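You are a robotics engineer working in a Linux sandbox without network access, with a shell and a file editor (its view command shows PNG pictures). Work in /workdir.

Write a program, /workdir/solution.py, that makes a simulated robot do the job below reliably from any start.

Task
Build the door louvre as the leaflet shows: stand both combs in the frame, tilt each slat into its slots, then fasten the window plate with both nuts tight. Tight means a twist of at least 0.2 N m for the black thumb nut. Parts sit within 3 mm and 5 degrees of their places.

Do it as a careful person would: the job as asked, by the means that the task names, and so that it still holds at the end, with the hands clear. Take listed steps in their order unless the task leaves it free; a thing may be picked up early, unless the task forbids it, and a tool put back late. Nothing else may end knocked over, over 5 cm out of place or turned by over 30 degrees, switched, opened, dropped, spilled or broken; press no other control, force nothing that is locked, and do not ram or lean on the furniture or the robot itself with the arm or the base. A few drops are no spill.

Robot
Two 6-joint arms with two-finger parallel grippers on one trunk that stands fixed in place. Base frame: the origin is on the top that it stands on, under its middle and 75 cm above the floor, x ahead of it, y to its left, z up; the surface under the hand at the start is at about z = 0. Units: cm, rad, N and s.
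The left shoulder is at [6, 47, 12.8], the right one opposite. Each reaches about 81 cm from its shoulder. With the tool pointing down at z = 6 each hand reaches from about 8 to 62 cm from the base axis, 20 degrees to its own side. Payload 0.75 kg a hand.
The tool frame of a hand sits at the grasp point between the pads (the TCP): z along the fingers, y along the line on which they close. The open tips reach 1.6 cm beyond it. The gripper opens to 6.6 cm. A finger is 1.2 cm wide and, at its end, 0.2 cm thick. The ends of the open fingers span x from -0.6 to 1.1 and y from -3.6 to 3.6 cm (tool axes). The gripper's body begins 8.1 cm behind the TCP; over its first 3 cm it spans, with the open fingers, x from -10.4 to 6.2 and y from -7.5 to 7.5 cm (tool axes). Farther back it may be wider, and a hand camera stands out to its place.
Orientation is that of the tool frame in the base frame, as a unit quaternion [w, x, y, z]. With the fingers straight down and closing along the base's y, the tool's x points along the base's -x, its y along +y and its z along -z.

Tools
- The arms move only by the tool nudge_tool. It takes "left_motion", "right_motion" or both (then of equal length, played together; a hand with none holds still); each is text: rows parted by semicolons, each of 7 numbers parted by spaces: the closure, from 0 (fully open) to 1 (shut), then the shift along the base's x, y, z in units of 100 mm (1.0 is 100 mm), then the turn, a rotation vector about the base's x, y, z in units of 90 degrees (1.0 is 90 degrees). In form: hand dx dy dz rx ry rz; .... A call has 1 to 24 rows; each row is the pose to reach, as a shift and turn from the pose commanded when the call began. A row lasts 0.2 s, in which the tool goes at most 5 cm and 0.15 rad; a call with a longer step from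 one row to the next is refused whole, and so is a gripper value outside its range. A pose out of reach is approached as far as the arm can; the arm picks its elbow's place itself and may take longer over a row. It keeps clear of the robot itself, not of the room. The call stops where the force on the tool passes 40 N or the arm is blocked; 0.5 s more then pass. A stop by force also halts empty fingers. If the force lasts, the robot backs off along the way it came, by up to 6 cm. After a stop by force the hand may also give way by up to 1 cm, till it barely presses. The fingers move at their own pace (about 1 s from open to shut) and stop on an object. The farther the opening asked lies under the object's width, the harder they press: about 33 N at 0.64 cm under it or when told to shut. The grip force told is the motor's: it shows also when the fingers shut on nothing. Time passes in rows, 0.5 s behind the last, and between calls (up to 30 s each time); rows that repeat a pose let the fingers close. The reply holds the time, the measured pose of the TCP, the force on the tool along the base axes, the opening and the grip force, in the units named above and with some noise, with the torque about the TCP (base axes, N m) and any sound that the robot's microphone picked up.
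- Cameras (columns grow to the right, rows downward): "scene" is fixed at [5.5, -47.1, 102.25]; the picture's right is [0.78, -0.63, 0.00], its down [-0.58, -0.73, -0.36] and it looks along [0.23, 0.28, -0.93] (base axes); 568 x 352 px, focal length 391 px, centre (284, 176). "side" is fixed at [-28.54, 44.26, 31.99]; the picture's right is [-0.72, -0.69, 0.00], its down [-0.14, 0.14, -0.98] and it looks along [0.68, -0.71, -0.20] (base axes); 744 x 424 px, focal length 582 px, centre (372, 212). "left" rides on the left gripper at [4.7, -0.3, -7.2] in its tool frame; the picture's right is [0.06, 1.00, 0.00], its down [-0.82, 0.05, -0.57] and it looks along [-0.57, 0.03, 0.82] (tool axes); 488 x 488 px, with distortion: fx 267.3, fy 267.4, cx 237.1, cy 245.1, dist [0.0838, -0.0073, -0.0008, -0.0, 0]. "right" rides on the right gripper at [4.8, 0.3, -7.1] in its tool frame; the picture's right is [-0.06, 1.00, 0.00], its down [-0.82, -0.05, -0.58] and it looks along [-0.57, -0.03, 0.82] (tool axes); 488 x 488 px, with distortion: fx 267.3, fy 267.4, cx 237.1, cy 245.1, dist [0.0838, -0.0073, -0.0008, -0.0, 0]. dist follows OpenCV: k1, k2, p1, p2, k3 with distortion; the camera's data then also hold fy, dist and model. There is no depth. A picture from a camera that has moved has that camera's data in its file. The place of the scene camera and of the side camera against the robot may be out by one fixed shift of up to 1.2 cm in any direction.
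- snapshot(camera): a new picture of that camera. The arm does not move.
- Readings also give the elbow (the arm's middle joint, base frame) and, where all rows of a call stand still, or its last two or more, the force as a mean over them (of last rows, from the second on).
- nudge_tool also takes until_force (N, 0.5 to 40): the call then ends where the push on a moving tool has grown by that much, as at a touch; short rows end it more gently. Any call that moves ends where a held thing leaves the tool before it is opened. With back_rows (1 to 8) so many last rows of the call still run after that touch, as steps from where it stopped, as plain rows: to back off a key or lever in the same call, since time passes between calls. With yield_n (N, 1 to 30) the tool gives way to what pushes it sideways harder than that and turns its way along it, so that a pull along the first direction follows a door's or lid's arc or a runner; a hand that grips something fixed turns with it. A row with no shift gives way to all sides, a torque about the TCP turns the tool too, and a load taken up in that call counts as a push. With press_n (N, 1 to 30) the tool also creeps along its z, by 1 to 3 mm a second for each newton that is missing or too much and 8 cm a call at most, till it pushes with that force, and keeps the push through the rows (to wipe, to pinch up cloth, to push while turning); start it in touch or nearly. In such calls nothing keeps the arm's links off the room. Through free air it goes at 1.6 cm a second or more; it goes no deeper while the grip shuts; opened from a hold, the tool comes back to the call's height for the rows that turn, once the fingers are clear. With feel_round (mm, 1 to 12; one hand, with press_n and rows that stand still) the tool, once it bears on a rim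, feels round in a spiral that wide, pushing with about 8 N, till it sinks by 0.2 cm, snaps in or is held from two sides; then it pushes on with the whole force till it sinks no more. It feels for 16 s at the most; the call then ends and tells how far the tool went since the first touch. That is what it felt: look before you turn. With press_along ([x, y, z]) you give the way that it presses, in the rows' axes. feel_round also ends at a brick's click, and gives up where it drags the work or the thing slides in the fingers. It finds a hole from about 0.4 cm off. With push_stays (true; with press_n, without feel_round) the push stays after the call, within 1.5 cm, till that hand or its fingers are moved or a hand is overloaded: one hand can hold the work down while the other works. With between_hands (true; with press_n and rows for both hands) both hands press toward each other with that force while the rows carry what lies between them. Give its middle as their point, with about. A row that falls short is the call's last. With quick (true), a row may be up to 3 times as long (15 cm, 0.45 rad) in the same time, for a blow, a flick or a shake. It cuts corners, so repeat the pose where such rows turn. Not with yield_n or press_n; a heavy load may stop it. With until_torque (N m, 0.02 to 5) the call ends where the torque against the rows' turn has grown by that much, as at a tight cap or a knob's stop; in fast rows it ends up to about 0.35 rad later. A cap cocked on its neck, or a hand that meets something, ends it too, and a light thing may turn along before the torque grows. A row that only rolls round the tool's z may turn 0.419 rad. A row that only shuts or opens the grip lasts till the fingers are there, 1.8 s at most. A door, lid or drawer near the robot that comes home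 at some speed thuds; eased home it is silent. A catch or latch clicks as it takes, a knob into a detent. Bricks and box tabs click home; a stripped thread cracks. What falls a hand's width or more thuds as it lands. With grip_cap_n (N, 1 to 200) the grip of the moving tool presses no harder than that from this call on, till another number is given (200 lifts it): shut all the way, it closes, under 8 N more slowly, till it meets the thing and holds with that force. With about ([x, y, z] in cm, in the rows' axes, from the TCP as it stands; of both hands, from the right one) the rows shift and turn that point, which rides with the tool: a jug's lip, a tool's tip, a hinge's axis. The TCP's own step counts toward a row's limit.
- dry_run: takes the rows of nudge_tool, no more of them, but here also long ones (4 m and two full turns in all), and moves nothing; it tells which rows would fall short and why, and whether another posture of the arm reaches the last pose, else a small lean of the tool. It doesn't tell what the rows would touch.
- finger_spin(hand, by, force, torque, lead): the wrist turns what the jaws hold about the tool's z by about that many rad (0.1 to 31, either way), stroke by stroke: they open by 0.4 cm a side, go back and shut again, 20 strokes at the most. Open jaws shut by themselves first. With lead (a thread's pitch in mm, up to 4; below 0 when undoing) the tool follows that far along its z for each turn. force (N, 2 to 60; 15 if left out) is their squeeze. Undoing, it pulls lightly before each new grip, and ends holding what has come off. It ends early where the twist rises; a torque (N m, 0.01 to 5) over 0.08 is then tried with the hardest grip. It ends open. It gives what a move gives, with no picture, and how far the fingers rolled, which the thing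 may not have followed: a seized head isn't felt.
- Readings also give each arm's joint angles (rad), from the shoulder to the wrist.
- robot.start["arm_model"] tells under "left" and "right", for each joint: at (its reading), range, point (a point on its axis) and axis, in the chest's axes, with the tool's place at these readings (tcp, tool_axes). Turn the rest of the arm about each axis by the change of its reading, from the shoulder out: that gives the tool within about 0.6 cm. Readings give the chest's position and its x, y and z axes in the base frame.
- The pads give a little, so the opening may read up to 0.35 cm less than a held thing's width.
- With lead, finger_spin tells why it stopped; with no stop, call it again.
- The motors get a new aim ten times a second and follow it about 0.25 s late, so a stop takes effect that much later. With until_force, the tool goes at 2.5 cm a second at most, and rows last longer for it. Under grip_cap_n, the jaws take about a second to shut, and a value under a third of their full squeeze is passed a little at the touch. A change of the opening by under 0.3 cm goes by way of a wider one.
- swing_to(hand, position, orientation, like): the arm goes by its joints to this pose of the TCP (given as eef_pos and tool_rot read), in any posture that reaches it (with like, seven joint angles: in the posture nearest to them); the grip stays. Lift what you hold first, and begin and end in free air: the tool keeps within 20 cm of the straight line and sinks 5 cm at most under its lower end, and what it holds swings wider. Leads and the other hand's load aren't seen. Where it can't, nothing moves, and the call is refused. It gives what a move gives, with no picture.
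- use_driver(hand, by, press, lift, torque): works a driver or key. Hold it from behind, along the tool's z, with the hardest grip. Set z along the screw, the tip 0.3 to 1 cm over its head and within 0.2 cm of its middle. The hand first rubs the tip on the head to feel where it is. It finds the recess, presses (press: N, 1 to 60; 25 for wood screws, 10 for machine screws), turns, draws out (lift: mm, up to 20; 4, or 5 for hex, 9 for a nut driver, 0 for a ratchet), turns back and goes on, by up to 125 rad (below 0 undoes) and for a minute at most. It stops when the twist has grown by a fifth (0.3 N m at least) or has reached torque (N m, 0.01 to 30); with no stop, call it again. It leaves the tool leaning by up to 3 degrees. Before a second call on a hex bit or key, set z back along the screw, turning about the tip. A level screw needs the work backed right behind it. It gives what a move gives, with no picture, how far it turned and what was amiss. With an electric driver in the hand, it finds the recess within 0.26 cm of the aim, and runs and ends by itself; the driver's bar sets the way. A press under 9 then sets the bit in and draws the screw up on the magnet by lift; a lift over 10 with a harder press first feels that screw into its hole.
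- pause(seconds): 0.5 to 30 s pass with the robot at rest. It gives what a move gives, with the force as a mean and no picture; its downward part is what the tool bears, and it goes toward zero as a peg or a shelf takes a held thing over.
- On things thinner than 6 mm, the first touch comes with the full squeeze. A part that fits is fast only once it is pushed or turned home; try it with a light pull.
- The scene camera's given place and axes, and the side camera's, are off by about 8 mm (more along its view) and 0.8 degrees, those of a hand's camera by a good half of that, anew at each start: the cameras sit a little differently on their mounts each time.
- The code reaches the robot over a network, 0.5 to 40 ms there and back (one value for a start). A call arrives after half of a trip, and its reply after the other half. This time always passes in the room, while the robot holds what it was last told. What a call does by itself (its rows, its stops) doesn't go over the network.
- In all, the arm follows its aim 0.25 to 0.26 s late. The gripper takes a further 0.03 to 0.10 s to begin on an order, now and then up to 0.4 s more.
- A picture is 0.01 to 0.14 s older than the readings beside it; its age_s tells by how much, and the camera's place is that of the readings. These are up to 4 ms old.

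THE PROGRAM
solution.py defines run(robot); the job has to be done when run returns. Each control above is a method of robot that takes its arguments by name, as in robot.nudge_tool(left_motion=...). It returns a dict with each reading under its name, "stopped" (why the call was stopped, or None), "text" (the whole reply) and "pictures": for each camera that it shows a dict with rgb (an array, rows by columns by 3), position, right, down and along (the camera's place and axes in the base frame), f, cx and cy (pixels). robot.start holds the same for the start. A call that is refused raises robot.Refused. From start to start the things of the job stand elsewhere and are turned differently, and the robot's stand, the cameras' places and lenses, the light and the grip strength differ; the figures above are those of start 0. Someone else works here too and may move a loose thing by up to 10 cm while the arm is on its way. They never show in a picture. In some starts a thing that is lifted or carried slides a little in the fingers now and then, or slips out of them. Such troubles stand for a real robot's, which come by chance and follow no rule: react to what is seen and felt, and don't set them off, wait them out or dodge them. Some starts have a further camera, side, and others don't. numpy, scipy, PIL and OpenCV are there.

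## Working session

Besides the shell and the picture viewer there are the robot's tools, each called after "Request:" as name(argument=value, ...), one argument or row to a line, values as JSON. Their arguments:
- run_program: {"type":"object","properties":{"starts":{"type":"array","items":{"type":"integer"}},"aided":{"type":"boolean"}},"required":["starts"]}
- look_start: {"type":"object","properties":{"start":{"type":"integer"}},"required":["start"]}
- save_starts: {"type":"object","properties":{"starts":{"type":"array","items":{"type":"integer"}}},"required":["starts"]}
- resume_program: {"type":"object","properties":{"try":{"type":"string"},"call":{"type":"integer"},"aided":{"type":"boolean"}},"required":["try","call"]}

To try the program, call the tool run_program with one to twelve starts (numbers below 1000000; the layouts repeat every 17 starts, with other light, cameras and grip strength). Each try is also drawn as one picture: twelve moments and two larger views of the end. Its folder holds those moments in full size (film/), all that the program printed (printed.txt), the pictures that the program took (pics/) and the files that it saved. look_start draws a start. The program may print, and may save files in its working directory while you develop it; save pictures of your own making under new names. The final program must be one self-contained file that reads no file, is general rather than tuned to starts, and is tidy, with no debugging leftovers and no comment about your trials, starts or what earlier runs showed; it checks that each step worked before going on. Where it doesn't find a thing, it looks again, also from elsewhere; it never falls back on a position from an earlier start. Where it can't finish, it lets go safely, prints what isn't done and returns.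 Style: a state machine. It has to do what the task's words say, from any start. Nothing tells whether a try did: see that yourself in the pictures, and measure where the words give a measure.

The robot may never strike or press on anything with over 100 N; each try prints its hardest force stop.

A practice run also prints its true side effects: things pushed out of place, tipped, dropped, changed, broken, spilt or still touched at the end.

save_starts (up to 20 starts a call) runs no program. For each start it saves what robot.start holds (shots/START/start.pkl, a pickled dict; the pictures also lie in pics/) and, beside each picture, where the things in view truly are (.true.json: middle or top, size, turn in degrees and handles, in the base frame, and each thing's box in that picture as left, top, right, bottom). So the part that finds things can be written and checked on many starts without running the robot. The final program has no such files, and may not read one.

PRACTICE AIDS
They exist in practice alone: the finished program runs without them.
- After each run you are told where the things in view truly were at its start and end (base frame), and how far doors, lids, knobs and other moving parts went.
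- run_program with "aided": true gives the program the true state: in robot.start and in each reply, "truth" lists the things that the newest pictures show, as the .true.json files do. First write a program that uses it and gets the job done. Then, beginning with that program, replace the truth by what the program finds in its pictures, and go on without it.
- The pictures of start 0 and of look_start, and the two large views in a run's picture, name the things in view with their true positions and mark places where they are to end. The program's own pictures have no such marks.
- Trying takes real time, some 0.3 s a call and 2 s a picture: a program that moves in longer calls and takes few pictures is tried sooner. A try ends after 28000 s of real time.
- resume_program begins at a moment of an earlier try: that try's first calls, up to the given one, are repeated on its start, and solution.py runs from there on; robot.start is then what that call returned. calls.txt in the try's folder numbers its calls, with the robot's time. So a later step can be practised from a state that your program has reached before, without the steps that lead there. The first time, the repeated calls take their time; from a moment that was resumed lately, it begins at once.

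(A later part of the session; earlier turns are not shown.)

```bash
cd /workdir; ls -la . src dev runs; wc -l src/*.py dev/*.py; cat src/00_head.py src/10_shapes.py src/12_kit.py
```

```text
.:
total 108
drwxr-xr-x  9 agent agent  4096 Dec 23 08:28 .
drwxr-xr-x 22 root  root   4096 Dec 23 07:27 ..
drwxr-xr-x  2 agent agent  4096 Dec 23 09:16 dev
-rw-r--r--  1 agent agent 28138 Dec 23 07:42 overview.txt
drwxr-xr-x  2 agent agent  4096 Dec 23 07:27 pics
drwxr-xr-x 11 agent agent  4096 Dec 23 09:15 runs
drwxr-xr-x 19 agent agent  4096 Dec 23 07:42 shots
-rw-r--r--  1 agent agent 44968 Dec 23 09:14 solution.py
drwxr-xr-x  2 agent agent  4096 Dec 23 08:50 src
drwxr-xr-x  3 agent agent  4096 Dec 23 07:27 start0
drwxr-xr-x  2 agent agent  4096 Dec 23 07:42 v

dev:
total 120
drwxr-xr-x 2 agent agent 4096 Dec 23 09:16 .
drwxr-xr-x 9 agent agent 4096 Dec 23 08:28 ..
-rw-r--r-- 1 agent agent 2078 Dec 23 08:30 ba.py
-rw-r--r-- 1 agent agent 2155 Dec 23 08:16 base0.py
-rw-r--r-- 1 agent agent  255 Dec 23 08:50 build.py
-rw-r--r-- 1 agent agent 1441 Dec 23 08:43 c1.py
-rw-r--r-- 1 agent agent 3336 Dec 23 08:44 c2.py
-rw-r--r-- 1 agent agent 1039 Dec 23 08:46 c3.py
-rw-r--r-- 1 agent agent  542 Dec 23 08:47 c4.py
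-rw-r--r-- 1 agent agent  990 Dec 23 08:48 c5.py
-rw-r--r-- 1 agent agent  658 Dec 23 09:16 c6.py
-rw-r--r-- 1 agent agent  661 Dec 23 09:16 c7.py
-rw-r--r-- 1 agent agent 2250 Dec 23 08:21 cam0.py
-rw-r--r-- 1 agent agent 1629 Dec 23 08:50 dbg.py
-rw-r--r-- 1 agent agent 5677 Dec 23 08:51 e1.py
-rw-r--r-- 1 agent agent 1351 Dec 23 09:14 e2.py
-rw-r--r-- 1 agent agent 1605 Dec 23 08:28 f1.py
-rw-r--r-- 1 agent agent 2605 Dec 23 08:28 f2.py
-rw-r--r-- 1 agent agent  961 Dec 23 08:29 f3.py
-rw-r--r-- 1 agent agent 1532 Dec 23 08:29 f4.py
-rw-r--r-- 1 agent agent  994 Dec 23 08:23 kin0.py
-rw-r--r-- 1 agent agent 1139 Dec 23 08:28 lib.py
-rw-r--r-- 1 agent agent  926 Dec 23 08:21 m1.py
-rw-r--r-- 1 agent agent 2984 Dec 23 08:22 m2.py
-rw-r--r-- 1 agent agent 1737 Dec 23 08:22 m3.py
-rw-r--r-- 1 agent agent  578 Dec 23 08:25 m4.py
-rw-r--r-- 1 agent agent  937 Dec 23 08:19 mont.py
-rw-r--r-- 1 agent agent  922 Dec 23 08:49 r1.py
-rw-r--r-- 1 agent agent  998 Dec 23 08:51 r2.py

runs:
total 44
drwxr-xr-x 11 agent agent 4096 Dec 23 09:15 .
drwxr-xr-x  9 agent agent 4096 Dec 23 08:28 ..
drwxr-xr-x  3 agent agent 4096 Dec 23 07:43 002_start2
drwxr-xr-x  4 agent agent 4096 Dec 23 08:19 003_start0
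drwxr-xr-x  4 agent agent 4096 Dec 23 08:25 004_start0
drwxr-xr-x  4 agent agent 4096 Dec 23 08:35 005_start14
drwxr-xr-x  4 agent agent 4096 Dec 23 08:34 005_start8
drwxr-xr-x  4 agent agent 4096 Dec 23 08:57 006_start0
drwxr-xr-x  4 agent agent 4096 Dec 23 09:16 007_start1
drwxr-xr-x  4 agent agent 4096 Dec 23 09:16 007_start4
drwxr-xr-x  4 agent agent 4096 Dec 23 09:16 007_start9

src:
total 56
drwxr-xr-x 2 agent agent  4096 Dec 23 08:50 .
drwxr-xr-x 9 agent agent  4096 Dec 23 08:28 ..
-rw-r--r-- 1 agent agent  2806 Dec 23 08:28 00_head.py
-rw-r--r-- 1 agent agent  3947 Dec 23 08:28 10_shapes.py
-rw-r--r-- 1 agent agent  5527 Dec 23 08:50 12_kit.py
-rw-r--r-- 1 agent agent 11916 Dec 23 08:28 20_vision.py
-rw-r--r-- 1 agent agent 14270 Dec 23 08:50 30_arm.py
-rw-r--r-- 1 agent agent  3518 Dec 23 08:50 40_bench.py
  110 src/00_head.py
   77 src/10_shapes.py
  127 src/12_kit.py
  214 src/20_vision.py
  310 src/30_arm.py
   73 src/40_bench.py
   35 dev/ba.py
   44 dev/base0.py
    4 dev/build.py
   24 dev/c1.py
   61 dev/c2.py
   19 dev/c3.py
   12 dev/c4.py
   17 dev/c5.py
   10 dev/c6.py
   13 dev/c7.py
   38 dev/cam0.py
   28 dev/dbg.py
   92 dev/e1.py
   23 dev/e2.py
   28 dev/f1.py
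   46 dev/f2.py
   19 dev/f3.py
   29 dev/f4.py
   19 dev/kin0.py
   21 dev/lib.py
   17 dev/m1.py
   37 dev/m2.py
   27 dev/m3.py
   10 dev/m4.py
   17 dev/mont.py
   18 dev/r1.py
   14 dev/r2.py
 1633 total
"""Builds the door louvre: two combs, nine slats, the window plate and two thumb nuts.

Every part is located by fitting its known outline to the edges in a camera picture. The same
fits calibrate the arms, whose readings are some degrees off. A state machine takes the steps in
the leaflet's order and checks each before the next. Lengths are in cm, poses are 4 x 4 matrices.
"""
import cv2
import numpy as np
from scipy.spatial.transform import Rotation

# ---------------------------------------------------------------------------------------------
# Poses
# ---------------------------------------------------------------------------------------------

DEG = np.pi / 180
EX, EY, EZ = np.eye(3)


def unit(v):
    v = np.asarray(v, float)
    return v / (np.linalg.norm(v, axis=-1, keepdims=True) + 1e-12)


def shift(x=0.0, y=0.0, z=0.0):
    pose = np.eye(4)
    pose[:3, 3] = x, y, z
    return pose


def turn(vector):
    pose = np.eye(4)
    pose[:3, :3] = cv2.Rodrigues(np.asarray(vector, float))[0]
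    return pose


def rx(degrees):
    return turn(EX * degrees * DEG)


def ry(degrees):
    return turn(EY * degrees * DEG)


def rz(degrees):
    return turn(EZ * degrees * DEG)


def axes(x, y, z, origin=(0, 0, 0)):
    """The pose with these axes, made exactly square."""
    u, _, v = np.linalg.svd(np.array([x, y, z], float).T)
    pose = shift(*origin)
    pose[:3, :3] = u @ v
    return pose


def inv(pose):
    out = np.eye(4)
    out[:3, :3] = pose[:3, :3].T
    out[:3, 3] = -pose[:3, :3].T @ pose[:3, 3]
    return out


def carry(pose, points):
    return np.asarray(points, float) @ pose[:3, :3].T + pose[:3, 3]


def rotvec(pose):
    return Rotation.from_matrix(pose[:3, :3]).as_rotvec()


def twist(six):
    """The pose for a shift and a rotation vector."""
    return shift(*six[:3]) @ turn(six[3:])


def untwist(pose):
    return np.r_[pose[:3, 3], rotvec(pose)]


def gap(a, b):
    """The shift and turn, along the outer axes, that take pose a to pose b."""
    return np.r_[b[:3, 3] - a[:3, 3], rotvec(b @ inv(a))]


def moved(pose, six):
    """The pose shifted, and turned about its own origin, along the outer axes."""
    out = turn(six[3:]) @ pose
    out[:3, 3] = pose[:3, 3] + six[:3]
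    return out


def skew(v):
    return np.array([[0, -v[2], v[1]], [v[2], 0, -v[0]], [-v[1], v[0], 0]])


def adjoint(pose):
    """Takes a small twist in the pose's own frame to the outer frame."""
    out = np.zeros((6, 6))
    out[:3, :3] = out[3:, 3:] = pose[:3, :3]
    out[:3, 3:] = skew(pose[:3, 3]) @ pose[:3, :3]
    return out


def spread(cm, degrees):
    """A pose's covariance from its deviations, given as one number or one for each axis."""
    return np.diag(np.r_[np.ones(3) * cm, np.ones(3) * np.asarray(degrees) * DEG] ** 2)


DOWN = axes(-EX, EY, -EZ)


# ---------------------------------------------------------------------------------------------
# The shapes of the kit
# ---------------------------------------------------------------------------------------------

class Shape:
    """A rigid body as points along its edges, and as prisms that hide what lies behind them."""

    CELL = 0.04

    def __init__(self, blue=False):
        self.blue = blue
        self.table = np.zeros((0, 16))
        self.prisms = []

    def edge(self, a, b, face=(0, 0, 0), other=(0, 0, 0), twin=(0, 0, 0), crease=True, step=0.3):
        """Adds an edge between two faces; twin leads to a parallel edge close beside it."""
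        a, b = np.asarray(a, float), np.asarray(b, float)
        count = max(1, int(np.linalg.norm(b - a) / step))
        points = a + (np.arange(count)[:, None] + 0.5) / count * (b - a)
        rest = np.r_[unit(b - a), face, other, twin, float(crease)]
        self.table = np.vstack([self.table, np.c_[points, np.tile(rest, (count, 1))]])

    def prism(self, loops, low, high, pose=np.eye(4), step=0.3, foot=True, edges=True):
        """Adds an outline (anticlockwise, holes clockwise) drawn out from low to high along z."""
        loops = [np.asarray(loop, float) for loop in loops]
        rot, thin = pose[:3, :3], high - low < 0.45
        for loop in loops if edges else []:
            along = unit(np.roll(loop, -1, 0) - loop)
            sides = np.c_[along[:, 1], -along[:, 0], 0 * along[:, 0]] @ rot.T
            for i, (a, b) in enumerate(zip(loop, np.roll(loop, -1, 0))):
                for z, sign in ((high, 1), (low, -1))[:2 if foot else 1]:
                    up = rot[:, 2] * sign
                    self.edge(carry(pose, [*a, z]), carry(pose, [*b, z]), up, sides[i],
                              up * (low - high) * thin, step=step)
                bend = along[i - 1, 0] * along[i, 1] - along[i - 1, 1] * along[i, 0]
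                if not thin and bend > 0.1:
                    self.edge(carry(pose, [*a, low]), carry(pose, [*a, high]), sides[i - 1],
                              sides[i], crease=bend > 0.7, step=step)
        least, most = np.r_[loops[0].min(0), low], np.r_[loops[0].max(0), high]
        mask = np.zeros(((most - least)[1::-1] / self.CELL + 2).astype(int), np.uint8)
        cv2.fillPoly(mask, [np.round((loop - least[:2]) / self.CELL).astype(np.int32)
                            for loop in loops], 1)
        mask = cv2.erode(mask, np.ones((3, 3), np.uint8), borderValue=0)
        self.prisms.append((inv(pose), least + [0, 0, 0.02], most - [0, 0, 0.02], mask > 0))

    def hides(self, eye, points):
        """Which of the points cannot be seen from the eye, all in the shape's frame."""
        hidden = np.zeros(len(points), bool)
        for into, least, most, mask in self.prisms:
            origin = carry(into, eye)
            ray = carry(into, points) - origin + 1e-9
            a, b = (least - origin) / ray, (most - origin) / ray
            enter = np.maximum(np.minimum(a, b).max(1), 0)
            leave = np.minimum(np.maximum(a, b).min(1), 0.994)
            hit = np.flatnonzero((enter < leave) & ~hidden)
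            part = enter[hit, None] + (leave - enter)[hit, None] * np.linspace(0.05, 0.95, 6)
            cell = (origin[:2] + part[..., None] * ray[hit, None, :2] - least[:2]) / self.CELL
            cell = np.clip(np.round(cell).astype(int), 0, np.array(mask.shape[::-1]) - 1)
            hidden[hit] = mask[cell[..., 1], cell[..., 0]].any(1)
        return hidden


def box(x0, x1, y0, y1):
    return [(x0, y0), (x1, y0), (x1, y1), (x0, y1)]


def disc(x, y, radius, corners=16):
    angle = np.arange(corners) * 2 * np.pi / corners
    return np.c_[x + radius * np.cos(angle), y + radius * np.sin(angle)]


def fourfold(quarter):
    """An outline from its corners in the first quadrant."""
    q = np.array(quarter, float)
    return np.vstack([q, q[::-1] * (-1, 1), -q, q[::-1] * (1, -1)])


# A comb's x runs to the right as the leaflet shows it, its y to the teeth. A slat's x runs along
# it, as does the plate's. The frame's origin is under its middle, with the yellow mark at -x.
COMB_HALF = (11.55, 2.2)
SLOTS, SLOT_PITCH, SLOT_LEAN = 9, 2.15, 50.0
SLOT_FOOT = np.array([-7.51, -0.18])
SLOT_WAY = np.array([-np.cos(SLOT_LEAN * DEG), np.sin(SLOT_LEAN * DEG)])
SLAT_HALF, TAB_HALF = (5.35, 1.8), 1.1
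BAR = (4.0, 6.2)
GROOVE, FLOOR, WALL_TOP = 4.75, 0.4, 4.8
STUD, STUD_TOP = 11.8, 6.1
NUT_RADIUS, NUT_HEIGHT = 1.3, 1.5
BOARD_HALF, BOARD_TOP = (14.42, 39.95), 1.2


def make_comb():
    length, height = COMB_HALF
    side = np.array([SLOT_WAY[1], -SLOT_WAY[0]]) * 0.16

    def rim(start, y):
        return start + SLOT_WAY * (y - start[1]) / SLOT_WAY[1]

    loop = [(-length, 0.4 - height), (0.3 - length, -height), (length - 0.3, -height),
            (length, 0.4 - height), (length, height)]
    for slot in reversed(range(SLOTS)):
        foot = SLOT_FOOT + (slot * SLOT_PITCH, 0)
        right, left = foot + side, foot - side
        loop += [rim(right, height) + (0.14, 0), rim(right, height - 0.3), right,
                 left, rim(left, height - 0.51), rim(left, height) - (0.38, 0)]
    comb = Shape(blue=True)
    comb.prism([loop + [(-length, height)]], -0.15, 0.15)
    return comb


def make_slat():
    slat = Shape()
    slat.prism([fourfold([(5.35, 0.9), (5.15, 1.1), (4.5, 1.1), (4.5, 1.4), (4.1, 1.8)])],
               -0.1, 0.1, step=0.2)
    return slat


def make_plate():
    plate = Shape()
    rim = fourfold([(13.1, 3.0), (12.7, 3.4), (12.4, 3.4), (12.4, 4.8), (11.0, 4.8), (11.0, 5.6), (10.4, 6.2)])
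    holes = [disc(x, 0, 0.35)[::-1] for x in (-STUD, STUD)]
    plate.prism([rim, box(-10, 10, -BAR[0], BAR[0])[::-1]] + holes, -0.1, 0.1)
    return plate


def make_frame():
    frame = Shape()
    frame.prism([box(-7, 7, -13.1, 13.1), box(-4.2, 4.2, -10.4, 10.4)[::-1]], 0, FLOOR, foot=False, step=0.4)
    mark = box(-6.8, -5.5, -4, 4)
    for a, b in zip(mark, mark[1:] + mark[:1]):
        frame.edge([*a, FLOOR], [*b, FLOOR], EZ, EZ)
    half, inner, outer = 6.2, 10.8, 12.8
    top = [(-half, inner)]
    for x in (-GROOVE, GROOVE):
        top += [(x - 0.38, inner), (x - 0.38, 11.6), (x + 0.38, 11.6), (x + 0.38, inner)]
    top += [(half, inner), (half, outer), (-half, outer)]
    for end in (rz(0), rz(180)):
        def edge(*vectors):
            frame.edge(*carry(end, vectors), step=0.25)

        for a, b in zip(top, top[1:] + top[:1]):
            edge([*a, WALL_TOP], [*b, WALL_TOP], EZ, unit([b[1] - a[1], a[0] - b[0], 0]))
        for s in (-1, 1):
            edge([s * half, inner, FLOOR], [s * half, inner, WALL_TOP], s * EX, -EY)
            edge([s * half, outer, FLOOR], [s * half, outer, WALL_TOP], s * EX, EY)
            for x in (s * 0.19 - GROOVE, s * 0.19 + GROOVE):
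                edge([x, inner, 1.0], [x, inner, WALL_TOP - 0.45], -EY, -s * EX)
        frame.prism([box(-half, half, inner, outer)], FLOOR, WALL_TOP, end, edges=False)
    return frame


def make_board():
    board = Shape()
    x, y = BOARD_HALF
    board.prism([box(-x, x, -y, y)], 0, BOARD_TOP, step=1.0, foot=False)
    return board


COMB, SLAT, PLATE, FRAME, BOARD = make_comb(), make_slat(), make_plate(), make_frame(), make_board()

# Where the kitting board holds its parts, from its middle on the table.
COMB_RESTS = [shift(-11.2, 0, 2.85) @ rz(-90), shift(0, -34.5, 2.85)]
SLAT_RESTS = [shift(-5.0, 0, 2.8) @ rz(90)] + [shift(x, 18.0 + 6.2 * row, 2.8)
                                               for row in range(4) for x in (-6.4, 7.4)]
PLATE_REST = shift(0, -22.8, 2.8)
FRAME_REST = shift(6.2, 0, BOARD_TOP)

# The fingers in the tool's frame: the middle of their tips, and hulls of one from its tip's inner face.
TIP = np.array([0.26, 0, 1.83])
FINGER_HULLS = ([(-0.5, 0, 0), (0.5, 0, 0), (0.5, 0.11, 0), (1.3, 2.15, -4.4), (1.45, 0.6, -5.4),
                 (-3.2, 0.7, -7.2), (-3.2, 2.6, -7.2), (1.4, 2.6, -7.2)],
                [(1.3, 0.5, -5.2), (1.3, 2.4, -5.2), (2.35, 0.55, -6.3), (2.35, 2.6, -6.3), (2.3, 0.55, -7.9),
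                 (2.3, 2.6, -7.9), (-3.2, 0.7, -7.2), (-3.2, 2.6, -7.2), (-2, 0.7, -9.6), (-2, 4.5, -9.6)])


def on_finger(points, side, width):
    return (np.array(points, float) + (0, width / 2, 0)) * (1, side, 1) + TIP


def finger_edges(width):
    """The edges of both fingers that the hand's camera sees."""
    shape = Shape()
    for side in (-1, 1):
        for a, b, step in (((-0.5, 0, 0), (-1.99, 0.4, -4.0), 0.15), ((0.5, 0.11, 0), (0.96, 1.26, -2.5), 0.1),
                           ((-0.5, 0, 0), (0.5, 0, 0), 0.08)):
            shape.edge(*on_finger([a, b], side, width), -EZ, step=step)
    return shape


def block_fingers(view, mount, width):
    """Marks the pixels that a hand's fingers cover; mount is the camera's pose in that hand's frame."""
    mask = np.zeros_like(view.blocked)
    part = np.linspace(0, 1, 30)[None, :, None]
    for side in (-1, 1):
        for hull in FINGER_HULLS:
            points = carry(inv(mount), on_finger(hull, side, width))
            if points[:, 2].max() < 1:
                continue
            flat = cv2.convexHull((points[:, :2] / np.maximum(points[:, 2:], 0.3)).astype(np.float32))[:, 0]
            rim = (flat[:, None] * (1 - part) + np.roll(flat, -1, 0)[:, None] * part).reshape(-1, 2)
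            cv2.fillPoly(mask, [np.round(view.project(np.c_[rim, np.ones(len(rim))])).astype(np.int32)], 1)
    view.blocked |= cv2.dilate(mask, np.ones((7, 7), np.uint8))
```

```bash
cd /workdir; cat src/20_vision.py src/30_arm.py
```

```text
# ---------------------------------------------------------------------------------------------
# Fitting shapes to pictures
# ---------------------------------------------------------------------------------------------

class View:
    """A picture with its lens. Bodies are (shape, pose in the camera's frame)."""

    BINS = 8

    def __init__(self, picture):
        self.rgb = np.asarray(picture["rgb"], np.float32)[..., :3]
        self.size = np.array(self.rgb.shape[1::-1])
        self.told = axes(picture["right"], picture["down"], picture["along"], picture["position"])
        self.focal = np.array([picture["f"], picture.get("fy", picture["f"])], float)
        self.centre = np.array([picture["cx"], picture["cy"]], float)
        self.dist = np.array(picture.get("dist", np.zeros(5)), float)
        self.soft = cv2.GaussianBlur(self.rgb, (0, 0), 0.7)
        self.light = float(np.percentile(self.soft[::4, ::4, 1], 85)) / 170
        self.blocked = np.zeros(self.rgb.shape[:2], np.uint8)
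        red, green, blue = np.log(cv2.GaussianBlur(self.rgb, (0, 0), 1.0) + 8).transpose(2, 0, 1)
        self.is_blue = (blue - green > 0.2) & (blue - red > 0.42)
        self.is_green = (green - red > 0.16) & (green - blue > 0.07)
        self.is_yellow = (green - blue > 0.55) & (red - green > 0.05) & (red - green < 0.33)
        self.tint = np.hypot(green - red, blue - green)
        self.nearest = {}

    def project(self, points):
        depth = np.maximum(points[..., 2], 0.05)
        x, y = points[..., 0] / depth, points[..., 1] / depth
        k1, k2, p1, p2, k3 = self.dist
        r = np.minimum(x * x + y * y, 4.0)
        grow = 1 + r * (k1 + r * (k2 + r * k3))
        return np.stack([x * grow + 2 * p1 * x * y + p2 * (r + 2 * x * x),
                         y * grow + p1 * (r + 2 * y * y) + 2 * p2 * x * y], -1) * self.focal + self.centre

    def rays(self, pixels):
        lens = np.array([[self.focal[0], 0, self.centre[0]], [0, self.focal[1], self.centre[1]], [0, 0, 1]])
        flat = cv2.undistortPoints(np.array(pixels, float).reshape(-1, 1, 2), lens, self.dist)
        return np.c_[flat.reshape(-1, 2), np.ones(len(flat))]

    def at(self, image, pixels):
        index = np.clip(np.round(pixels).astype(int), 0, self.size - 1)
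        return image[index[..., 1], index[..., 0]]

    def shows(self, points, margin=3):
        """Which points fall in the picture, clear of the hand's own fingers."""
        pixels = self.project(points)
        inside = ((pixels >= margin) & (pixels < self.size - margin)).all(-1) & (points[..., 2] > 1)
        return inside & (self.at(self.blocked, pixels) == 0)

    def hidden(self, points, bodies):
        hidden = np.zeros(len(points), bool)
        for shape, pose in bodies:
            into = inv(pose)
            hidden |= shape.hides(into[:3, 3], carry(into, points))
        return hidden

    def outline(self, bodies, screens=()):
        """The bodies' visible edges: points, directions, deviations in pixels and body numbers."""
        rows = []
        for number, (shape, pose) in enumerate(bodies):
            points = carry(pose, shape.table[:, :3])
            table = shape.table[self.shows(points)]
            points = carry(pose, table[:, :3])
            along, face, other, twin = (table[:, i:i + 3] @ pose[:3, :3].T for i in (3, 6, 9, 12))
            sight = unit(points)
            front, beside = (sight * face).sum(1) < 1e-6, (sight * other).sum(1) < 0
            keep = (front != beside) | (front & (table[:, 15] > 0))
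            keep &= np.abs((sight * along).sum(1)) < 0.97
            normal = unit(np.cross(sight, along))
            width = np.abs((twin * normal).sum(1)) * self.focal[0] / points[:, 2] * beside
            keep &= front | (width > 2.5) | ~twin.any(1)
            sigma = 0.5 + np.where(width < 3.5, 0.6 * width, 0.5)
            rows.append(np.c_[points, along, sigma, np.full(len(sigma), number),
                              np.full(len(sigma), shape.blue)][keep])
        rows = np.vstack(rows)
        return rows[~self.hidden(rows[:, :3], list(bodies) + list(screens))]

    def linearise(self, rows, pivot):
        """Pixels, edge normals and how the pixels move with a twist in the pivot's frame."""
        points = rows[:, :3]
        pixels = self.project(points)
        slope = np.stack([(self.project(points + 1e-3 * e) - pixels) * 1e3 for e in np.eye(3)], -1)
        along = unit(np.einsum("nij,nj->ni", slope, rows[:, 3:6]))
        slope = slope @ pivot[:3, :3]
        lever = carry(inv(pivot), points)
        motion = np.concatenate([slope, np.cross(lever[:, None], slope)], -1)
        return pixels, np.c_[-along[:, 1], along[:, 0]], motion

    def nearest_edges(self, blue):
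        """For each edge direction and pixel, the nearest edge pixel of that direction."""
        if blue not in self.nearest:
            logs = np.log(cv2.GaussianBlur(self.rgb, (0, 0), 1.0) + 30 * self.light)
            gx, gy = (cv2.Sobel(logs, cv2.CV_32F, *order) * 125 for order in ((1, 0), (0, 1)))
            found = cv2.Canny(gx.astype(np.int16), gy.astype(np.int16), 25, 50, L2gradient=True) > 0
            near_blue = cv2.dilate(self.is_blue.astype(np.uint8), np.ones((5, 5), np.uint8)) > 0
            found &= (self.blocked == 0) & (near_blue | (not blue))
            angle = 0.5 * np.arctan2((2 * gx * gy).sum(2), (gx * gx - gy * gy).sum(2))
            maps = []
            for k in range(self.BINS):
                edges = found & (np.abs(np.sin(angle - k * np.pi / self.BINS)) < 0.36)
                edges[0, 0] = True
                label = cv2.distanceTransformWithLabels((~edges).astype(np.uint8), cv2.DIST_L2, 3,
                                                        labelType=cv2.DIST_LABEL_PIXEL)[1]
                maps.append(np.argwhere(edges)[:, ::-1].astype(np.int16)[label - 1])
            self.nearest[blue] = np.array(maps)
        return self.nearest[blue]

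    def search(self, rows, pivot, cov, tries):
        """Pulls many guesses onto the nearest edges and gives the best distinct twists."""
        rng = np.random.default_rng(0)
        rows = rows[rng.permutation(len(rows))[:260]]
        pixels, normal, motion = self.linearise(rows, pivot)
        across = np.einsum("ni,nij->nj", normal, motion)
        bins = np.round(np.arctan2(normal[:, 1], normal[:, 0]) * self.BINS / np.pi).astype(int) % self.BINS
        kinds = [(self.nearest_edges(blue), rows[:, 8] == blue) for blue in (False, True)
                 if (rows[:, 8] == blue).any()]
        guess = rng.standard_normal((tries, 6)) @ np.linalg.cholesky(cov).T * 1.2
        guess[0] = 0
        prior = np.linalg.inv(cov)
        for reach in (14, 10, 7, 5, 4, 3, 2.5, 2, 2):
            now = pixels + np.einsum("nij,tj->tni", motion, guess)
            index = np.clip(np.round(now).astype(int), 0, self.size - 1)
            miss = np.zeros_like(now)
            for maps, mine in kinds:
                miss[:, mine] = maps[bins[mine], index[:, mine, 1], index[:, mine, 0]] - now[:, mine]
            near = 1 / (1 + (miss ** 2).sum(2) / reach ** 2) ** 2
            weight = near / (4 * reach ** 2)
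            normal_eq = (weight[:, :, None] * across).transpose(0, 2, 1) @ across + prior
            pull = (weight * (miss * normal).sum(2)) @ across - guess @ prior
            guess = guess + np.linalg.solve(normal_eq, pull[..., None])[..., 0]
        score = near.mean(1) - 0.004 * ((guess @ prior) * guess).sum(1)
        best = []
        for i in np.argsort(-score):
            if len(best) == 3 or score[i] < score.max() - 0.12:
                break
            if all(np.abs(across @ (guess[i] - other)).max() > 4 for other in best):
                best.append(guess[i])
        return best

    def edge_offsets(self, pixels, normal, reach):
        """How far along each normal the nearest clear edge lies; NaN where there is none."""
        steps = np.arange(-reach - 1.5, reach + 1.6, 0.5)
        profile = 0
        for side in (-1.0, 0.0, 1.0):
            grid = (pixels + side * normal[:, ::-1] * (1, -1))[:, None] + steps[:, None] * normal[:, None]
            grid = grid.astype(np.float32)
            profile = profile + cv2.remap(self.soft, grid[..., 0], grid[..., 1], cv2.INTER_LINEAR,
                                          borderMode=cv2.BORDER_REPLICATE) / 3
        slope = np.linalg.norm(profile[:, 4:] - profile[:, :-4], axis=2)
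        contrast = slope / (profile[:, 2:-2].mean(2) + 40 * self.light)
        left, mid, right = slope[:, :-2], slope[:, 1:-1], slope[:, 2:]
        peak = (mid >= left) & (mid > right) & (contrast[:, 1:-1] > 0.09)
        offset = steps[3:-3] + 0.25 * (left - right) / np.minimum(left - 2 * mid + right, -1e-6)
        merit = np.where(peak, np.sqrt(np.minimum(contrast[:, 1:-1], 0.6)) / (1 + (offset / reach) ** 2 * 3), 0)
        pick = np.arange(len(pixels)), merit.argmax(1)
        return np.where(merit[pick] > 0, offset[pick], np.nan)

    def refine(self, bodies, screens, pivot, cov, six):
        """Sub-pixel fit from a close guess."""
        prior = np.linalg.inv(cov)
        fit = Fit(pivot, len(bodies))
        for stage, reach in enumerate((4, 3, 2, 2)):
            change = pivot @ twist(six) @ inv(pivot)
            if stage % 2 == 0:
                rows = self.outline([(shape, change @ pose) for shape, pose in bodies], screens)
                if len(rows) < 12:
                    return fit
                back = inv(change)
                points, along = carry(back, rows[:, :3]), rows[:, 3:6] @ back[:3, :3].T
            rows[:, :3], rows[:, 3:6] = carry(change, points), along @ change[:3, :3].T
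            pixels, normal, motion = self.linearise(rows, pivot @ shift(*six[:3]))
            across = np.einsum("ni,nij->nj", normal, motion)
            offset = self.edge_offsets(pixels, normal, reach)
            seen, offset, step = ~np.isnan(offset), np.nan_to_num(offset), np.zeros(6)
            for _ in range(4):
                miss = (offset - across @ step) / (rows[:, 6] * reach * 0.6)
                weight = seen / (1 + miss ** 2) ** 2 / rows[:, 6] ** 2 / 4
                information = (across * weight[:, None]).T @ across
                step = np.linalg.solve(information + prior, across.T @ (weight * offset) - prior @ six)
            six = untwist(moved(twist(six), step))
        good = seen & (np.abs(offset - across @ step) < 0.5 + rows[:, 6])
        owner = rows[:, 7].astype(int)
        fit.six, fit.pose, fit.information = six, pivot @ twist(six), information
        fit.visible = np.bincount(owner, minlength=len(bodies))
        fit.matched = np.bincount(owner, good, minlength=len(bodies))
        fit.share, fit.surprise = good.mean(), float(six @ prior @ six)
        fit.cov = np.linalg.inv(information + prior)
        return fit

    def fit(self, bodies, pivot, cov, screens=(), tries=60):
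        """Moves the bodies as one, by a twist of this covariance in the pivot's frame, onto the edges."""
        rows = self.outline(bodies, screens)
        if len(rows) < 12:
            return Fit(pivot, len(bodies))
        guesses = self.search(rows, pivot, cov, tries) if tries else [np.zeros(6)]
        fits = [self.refine(bodies, screens, pivot, cov, six) for six in guesses]
        return max(fits, key=lambda fit: fit.matched.sum() / max(fit.visible.sum(), 0.7 * len(rows))
                   - 0.003 * fit.surprise)


class Fit:
    """The outcome of a fit: the pivot's new pose, and how many edge points agree with it."""

    def __init__(self, pose, bodies):
        self.pose, self.six = pose, np.zeros(6)
        self.information, self.cov = np.zeros((6, 6)), np.eye(6)
        self.visible, self.matched = np.zeros(bodies), np.zeros(bodies)
        self.share, self.surprise = 0.0, 0.0

    def good(self, share=0.55, points=30):
        return self.share >= share and self.matched.sum() >= points



# ---------------------------------------------------------------------------------------------
# The arms
# ---------------------------------------------------------------------------------------------

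class Linkage:
    """An arm as its readings describe it. Joints: waist, shoulder, elbow, forearm, wrist, roll."""

    AXES = (EZ, EY, EY, EZ, EY, EZ)
    USED = [0, 1, 3, 4, 5, 6]

    def __init__(self, start, side):
        model = start["arm_model"][side]
        at, point, self.range = (np.array(model[key])[self.USED] for key in ("at", "point", "range"))
        way = np.sign(model["axis"][0][2])
        self.sense = np.array([way, 1, 1, way, 1, way])
        self.shoulder = point[1] + EZ * start["chest position"][2]
        self.upper = (point[2] - point[1]) @ (turn(EZ * way * at[0]) @ turn(EY * at[1]))[:3, :3]
        self.fore = np.linalg.norm(point[4] - point[2])
        self.hand = np.linalg.norm(model["tcp"] - point[4])
        self.links = [shift(*self.shoulder), shift(), shift(*self.upper), shift(z=self.fore), shift(), shift()]

    def frames(self, joints):
        frames, pose = [], np.eye(4)
        for link, axis, angle in zip(self.links, self.AXES, joints):
            pose = pose @ link @ turn(axis * angle)
            frames.append(pose)
        return frames + [pose @ shift(z=self.hand)]

    def forward(self, joints):
        return self.frames(joints)[-1]

    def backward(self, pose):
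        x, y, z = pose[:3, 3] - self.hand * pose[:3, 2] - self.shoulder
        upper, tilt = np.linalg.norm(self.upper), np.arctan2(self.upper[0], self.upper[2])
        bend = np.arccos(np.clip((x * x + y * y + z * z - upper ** 2 - self.fore ** 2)
                                 / (2 * upper * self.fore), -1, 1))
        line = np.arctan2(np.hypot(x, y), z) - np.arctan2(self.fore * np.sin(bend), upper + self.fore * np.cos(bend))
        waist = np.arctan2(y, x)
        wrist = (turn(EZ * waist) @ turn(EY * (line + bend))).T @ pose
        return np.array([waist, line - tilt, bend + tilt, np.arctan2(wrist[1, 2], wrist[0, 2]),
                         np.arccos(np.clip(wrist[2, 2], -1, 1)), np.arctan2(wrist[2, 1], -wrist[2, 0])])

    def margin(self, joints):
        """How far the joints are from their stops, a stretched elbow and a straight wrist."""
        low, high = self.range.T
        return min((joints - low).min(), (high - joints).min(), joints[2] - 0.5, joints[4] - 0.3)

    def weights(self, joints):
        """About what the arm's own weight loads each joint with, in N m."""
        frames = self.frames(joints)
        elbow, wrist, tool = (frames[i][:3, 3] for i in (2, 4, 6))
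        masses = [(0.8, (self.shoulder + elbow) / 2, 1), (0.7, (elbow + wrist) / 2, 2), (0.9, (wrist + tool) / 2, 5)]
        loads = np.zeros(6)
        for j, (frame, axis) in enumerate(zip(frames, self.AXES)):
            x, y, _ = sum(mass * (place - frame[:3, 3]) for mass, place, last in masses if last >= j)
            loads[j] = 0.098 * (frame[:3, :3] @ axis) @ (-y, x, 0)
        return loads


class Calibration:
    """A Kalman filter for what the readings miss: joint zeros, sag, the arm's place, the camera's mount."""

    ZEROS, SAG, PLACE, MOUNT = slice(0, 6), slice(6, 12), slice(12, 18), slice(18, 24)

    def __init__(self, linkage, mount, pivot):
        self.linkage, self.nominal_mount, self.pivot = linkage, mount, pivot
        self.state = np.zeros(24)
        self.cov = np.diag(np.r_[0.01, 0.012, 0.012, 0.03, 0.03, 0.06, 0, 0.001, 0.003, 0.006, 0.006, 0,
                                 1.2, 1.2, 0.4, 0.01, 0.01, 0.015, 0.4, 0.4, 0.4, 0.007, 0.007, 0.007] ** 2)

    def place(self, state):
        return self.pivot @ twist(state[self.PLACE]) @ inv(self.pivot)

    def mount(self, state=None):
        return self.nominal_mount @ twist((self.state if state is None else state)[self.MOUNT])

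    def tool(self, joints, state=None, loads=None):
        state = self.state if state is None else state
        loads = self.linkage.weights(joints) if loads is None else loads
        return self.place(state) @ self.linkage.forward(joints + state[self.ZEROS] + state[self.SAG] * loads)

    def joints(self, tool):
        true = self.linkage.backward(inv(self.place(self.state)) @ tool)
        return true - self.state[self.ZEROS] - self.state[self.SAG] * self.linkage.weights(true)

    def camera_model(self, joints):
        loads = self.linkage.weights(joints)
        return lambda state: self.tool(joints, state, loads) @ self.mount(state)

    @staticmethod
    def slopes(model, state):
        into = inv(model(state))
        changes = np.array([into @ model(state + 1e-5 * step) for step in np.eye(len(state))])
        return np.c_[changes[:, :3, 3], changes[:, 2, 1], changes[:, 0, 2], changes[:, 1, 0]].T / 1e-5

    def doubt(self, model):
        """The covariance of the pose that the model gives, in that pose's frame."""
        slopes = self.slopes(model, self.state)
        return slopes @ self.cov @ slopes.T

    def learn(self, model, seen, noise):
        state = self.state
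        for _ in range(2):
            slopes = self.slopes(model, state)
            gain = self.cov @ slopes.T @ np.linalg.inv(slopes @ self.cov @ slopes.T + noise)
            state = self.state + gain @ (untwist(inv(model(state)) @ seen) + slopes @ (state - self.state))
        self.state, self.cov = state, self.cov - gain @ slopes @ self.cov


class Friction:
    """Learns by how much each joint's command has to lead it, moving up or down."""

    def __init__(self):
        self.state = np.c_[np.zeros(6), np.zeros(6), [0.004, 0.012, 0.009, 0.005, 0.004, 0.006]]
        self.cov = np.array([np.diag([0.004, 0.003, 0.003]) ** 2] * 6)

    @staticmethod
    def terms(loads, way):
        return np.c_[np.ones(6), loads, way]

    def lead(self, loads, way):
        return (self.state * self.terms(loads, way)).sum(1)

    def way(self, loads, lead):
        """Where each joint stands in its dead band, from -1 to 1."""
        return np.clip((lead - self.lead(loads, np.zeros(6))) / np.maximum(self.state[:, 2], 0.002), -1, 1)

    def learn(self, loads, way, lead, travel):
        self.cov[:, 0, 0] += (0.0007 + 0.003 * min(travel, 1.0)) ** 2
        for j, terms in enumerate(self.terms(loads, way)):
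            if abs(way[j]) == 1:
                gain = self.cov[j] @ terms / (terms @ self.cov[j] @ terms + 0.0012 ** 2)
                self.state[j] += gain * (lead[j] - terms @ self.state[j])
                self.cov[j] -= np.outer(gain, terms @ self.cov[j])


class Arm:
    """One arm. Its poses are true ones, in the kit's world; a path is a list of (joints, opening)."""

    OPEN = 6.6
    DEAD = np.array([0.0005, 0.0005, 0.0005, 0.0015, 0.0015, 0.002])

    def __init__(self, start, side, pivot):
        self.side, self.linkage, self.friction = side, Linkage(start, side), Friction()
        self.read(start)
        self.command, self.opening, self.aim = self.told, self.OPEN, self.joints
        self.calibration = Calibration(self.linkage, inv(self.told) @ View(start["pictures"][side]).told, pivot)

    def read(self, reply):
        w, x, y, z = reply[self.side + "_tool_rot"]
        self.told = shift(*reply[self.side + "_eef_pos"]) @ turn(Rotation.from_quat([x, y, z, w]).as_rotvec())
        self.joints = self.linkage.backward(self.told)
        self.width, self.squeeze = reply[self.side + "_gripper_width"], reply[self.side + "_grasp_force"]
        self.force = np.array(reply[self.side + "_force"])

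    @property
    def pose(self):
        return self.calibration.tool(self.joints)

    @property
    def goal(self):
        return self.calibration.tool(self.aim)

    @property
    def camera(self):
        return self.pose @ self.calibration.mount()

    def margin(self, *poses):
        return min(self.linkage.margin(self.calibration.joints(pose)) for pose in poses)

    def path(self):
        return Path(self)

    def commands(self, path):
        """The poses to command so that the joints, in spite of their friction, follow the path."""
        way = self.friction.way(self.linkage.weights(self.joints), self.linkage.backward(self.command) - self.joints)
        anchor, pushed, rows = self.joints, np.zeros(6), []
        for joints, opening in path:
            moving = np.abs(joints - anchor) > self.DEAD
            way = np.where(moving, np.sign(joints - anchor), way)
            anchor, pushed = np.where(moving, joints, anchor), np.where(moving, way, pushed)
            lead = self.friction.lead(self.linkage.weights(anchor), way)
            rows.append((self.linkage.forward(anchor + lead), opening, pushed, joints))
        return rows


class Path(list):
    """Builds an arm's path, row by row, from where it was last aimed."""

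    def __init__(self, arm):
        super().__init__()
        self.arm, self.joints, self.opening = arm, arm.aim, arm.opening

    def add(self, joints):
        self.joints = joints
        self.append((joints, self.opening))
        return self

    def swing(self, pose, pace=1.0):
        """Goes there by the joints, easing in and out."""
        start, end = self.joints, self.arm.calibration.joints(pose)
        poses = [self.arm.linkage.forward(start + (end - start) * part) for part in np.linspace(0, 1, 9)]
        steps = np.array([gap(a, b) for a, b in zip(poses, poses[1:])])
        need = 8 * max(np.linalg.norm(steps[:, :3], axis=1).max() / 4.2, np.linalg.norm(steps[:, 3:], axis=1).max() / 0.135)
        count = int(np.ceil(need / pace)) + 1
        speeds = np.r_[0.5, np.ones(count - 2), 0.5] if count > 2 else np.ones(count)
        for part in np.cumsum(speeds) / speeds.sum():
            self.add(start + (end - start) * part)
        return self

    def line(self, pose, step=1.5):
        """Goes there straight, by rows of this length."""
        start = self.arm.calibration.tool(self.joints)
        six = gap(start, pose)
        count = int(np.ceil(max(np.linalg.norm(six[:3]) / step, np.linalg.norm(six[3:]) / 0.1, 0.01)))
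        for part in np.arange(1, count + 1) / count:
            self.add(self.arm.calibration.joints(moved(start, six * part)))
        return self

    def wait(self, rows=1):
        for _ in range(rows):
            self.add(self.joints)
        return self

    def fingers(self, opening):
        """Sets the opening from the next row on."""
        self.opening = opening
        return self


class Body:
    """Both arms: plays their paths and keeps track of what was commanded."""

    def __init__(self, robot, pivot):
        self.robot = robot
        self.left, self.right = self.arms = [Arm(robot.start, side, pivot) for side in ("left", "right")]

    def take(self, reply):
        for arm in self.arms:
            arm.read(reply)
        return reply

    def anchor(self, arm):
        """Gives the arm a known command again, after a call that moved it by itself."""
        x, y, z, w = Rotation.from_matrix(arm.told[:3, :3]).as_quat()
        like = np.insert(arm.joints * arm.linkage.sense, 2, 0.0)
        arm.command = arm.told
        self.take(self.robot.swing_to(hand=arm.side, position=arm.told[:3, 3].tolist(), orientation=[w, x, y, z],
                                      like=like.tolist()))
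        arm.aim = arm.joints

    def play(self, *paths, free=True, **options):
        """Plays the paths together and gives the reason of a stop, if any; free means that nothing is touched."""
        paths = [path for path in paths if path]
        rows = {path.arm: self.within_limits(path.arm, path.arm.commands(path)) for path in paths}
        count = max(map(len, rows.values()), default=0)
        before = {arm: arm.joints for arm in rows}
        for first in range(0, count, 24):
            chunks = {arm: [mine[min(i, len(mine) - 1)] for i in range(first, min(first + 24, count))]
                      for arm, mine in rows.items()}
            motions = {arm.side + "_motion": ";".join(self.row(arm, *row[:2]) for row in chunk)
                       for arm, chunk in chunks.items()}
            reply = self.take(self.robot.nudge_tool(**motions, **options))
            for arm, chunk in chunks.items():
                arm.command, arm.opening, _, arm.aim = chunk[-1]
            if reply["stopped"]:
                for arm in chunks:
                    arm.command, arm.aim = arm.told, arm.joints
                return reply["stopped"]
        for arm, mine in rows.items():
            if free:
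                lead, travel = arm.linkage.backward(arm.command) - arm.joints, np.abs(arm.joints - before[arm]).max()
                arm.friction.learn(arm.linkage.weights(arm.joints), mine[-1][2], lead, travel)
            else:
                arm.aim = arm.joints
        return None

    def grip(self, arm, opening, **options):
        """Moves the fingers alone and waits for them."""
        arm.opening = opening
        self.take(self.robot.nudge_tool(**{arm.side + "_motion": self.row(arm, arm.command, opening)}, **options))
        arm.aim = arm.joints

    @staticmethod
    def within_limits(arm, rows):
        """Splits the rows that are longer than the robot takes."""
        out, last = [], arm.command
        for pose, *rest in rows:
            six = gap(last, pose)
            count = int(max(np.linalg.norm(six[:3]) / 4.9, np.linalg.norm(six[3:]) / 0.148)) + 1
            out += [(moved(last, six * (i + 1) / count), *rest) for i in range(count)]
            last = pose
        return out

    @staticmethod
    def row(arm, pose, opening):
        six = gap(arm.command, pose) / np.repeat([10, np.pi / 2], 3)
        return " ".join("%.6f" % value for value in (np.clip(1 - opening / arm.OPEN, 0, 1), *six))

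    def settle(self, goals, within=0.06, tries=4):
        """Corrects the arms, in free air, till their fingertips are at these poses."""
        for _ in range(tries):
            misses = {arm: gap(arm.pose @ shift(*TIP), pose @ shift(*TIP)) for arm, pose in goals.items()}
            off = [arm for arm, miss in misses.items()
                   if np.linalg.norm(miss[:3]) > within or np.linalg.norm(miss[3:]) > within / 8]
            if not off:
                break
            self.play(*(arm.path().line(goals[arm]) for arm in off))
```

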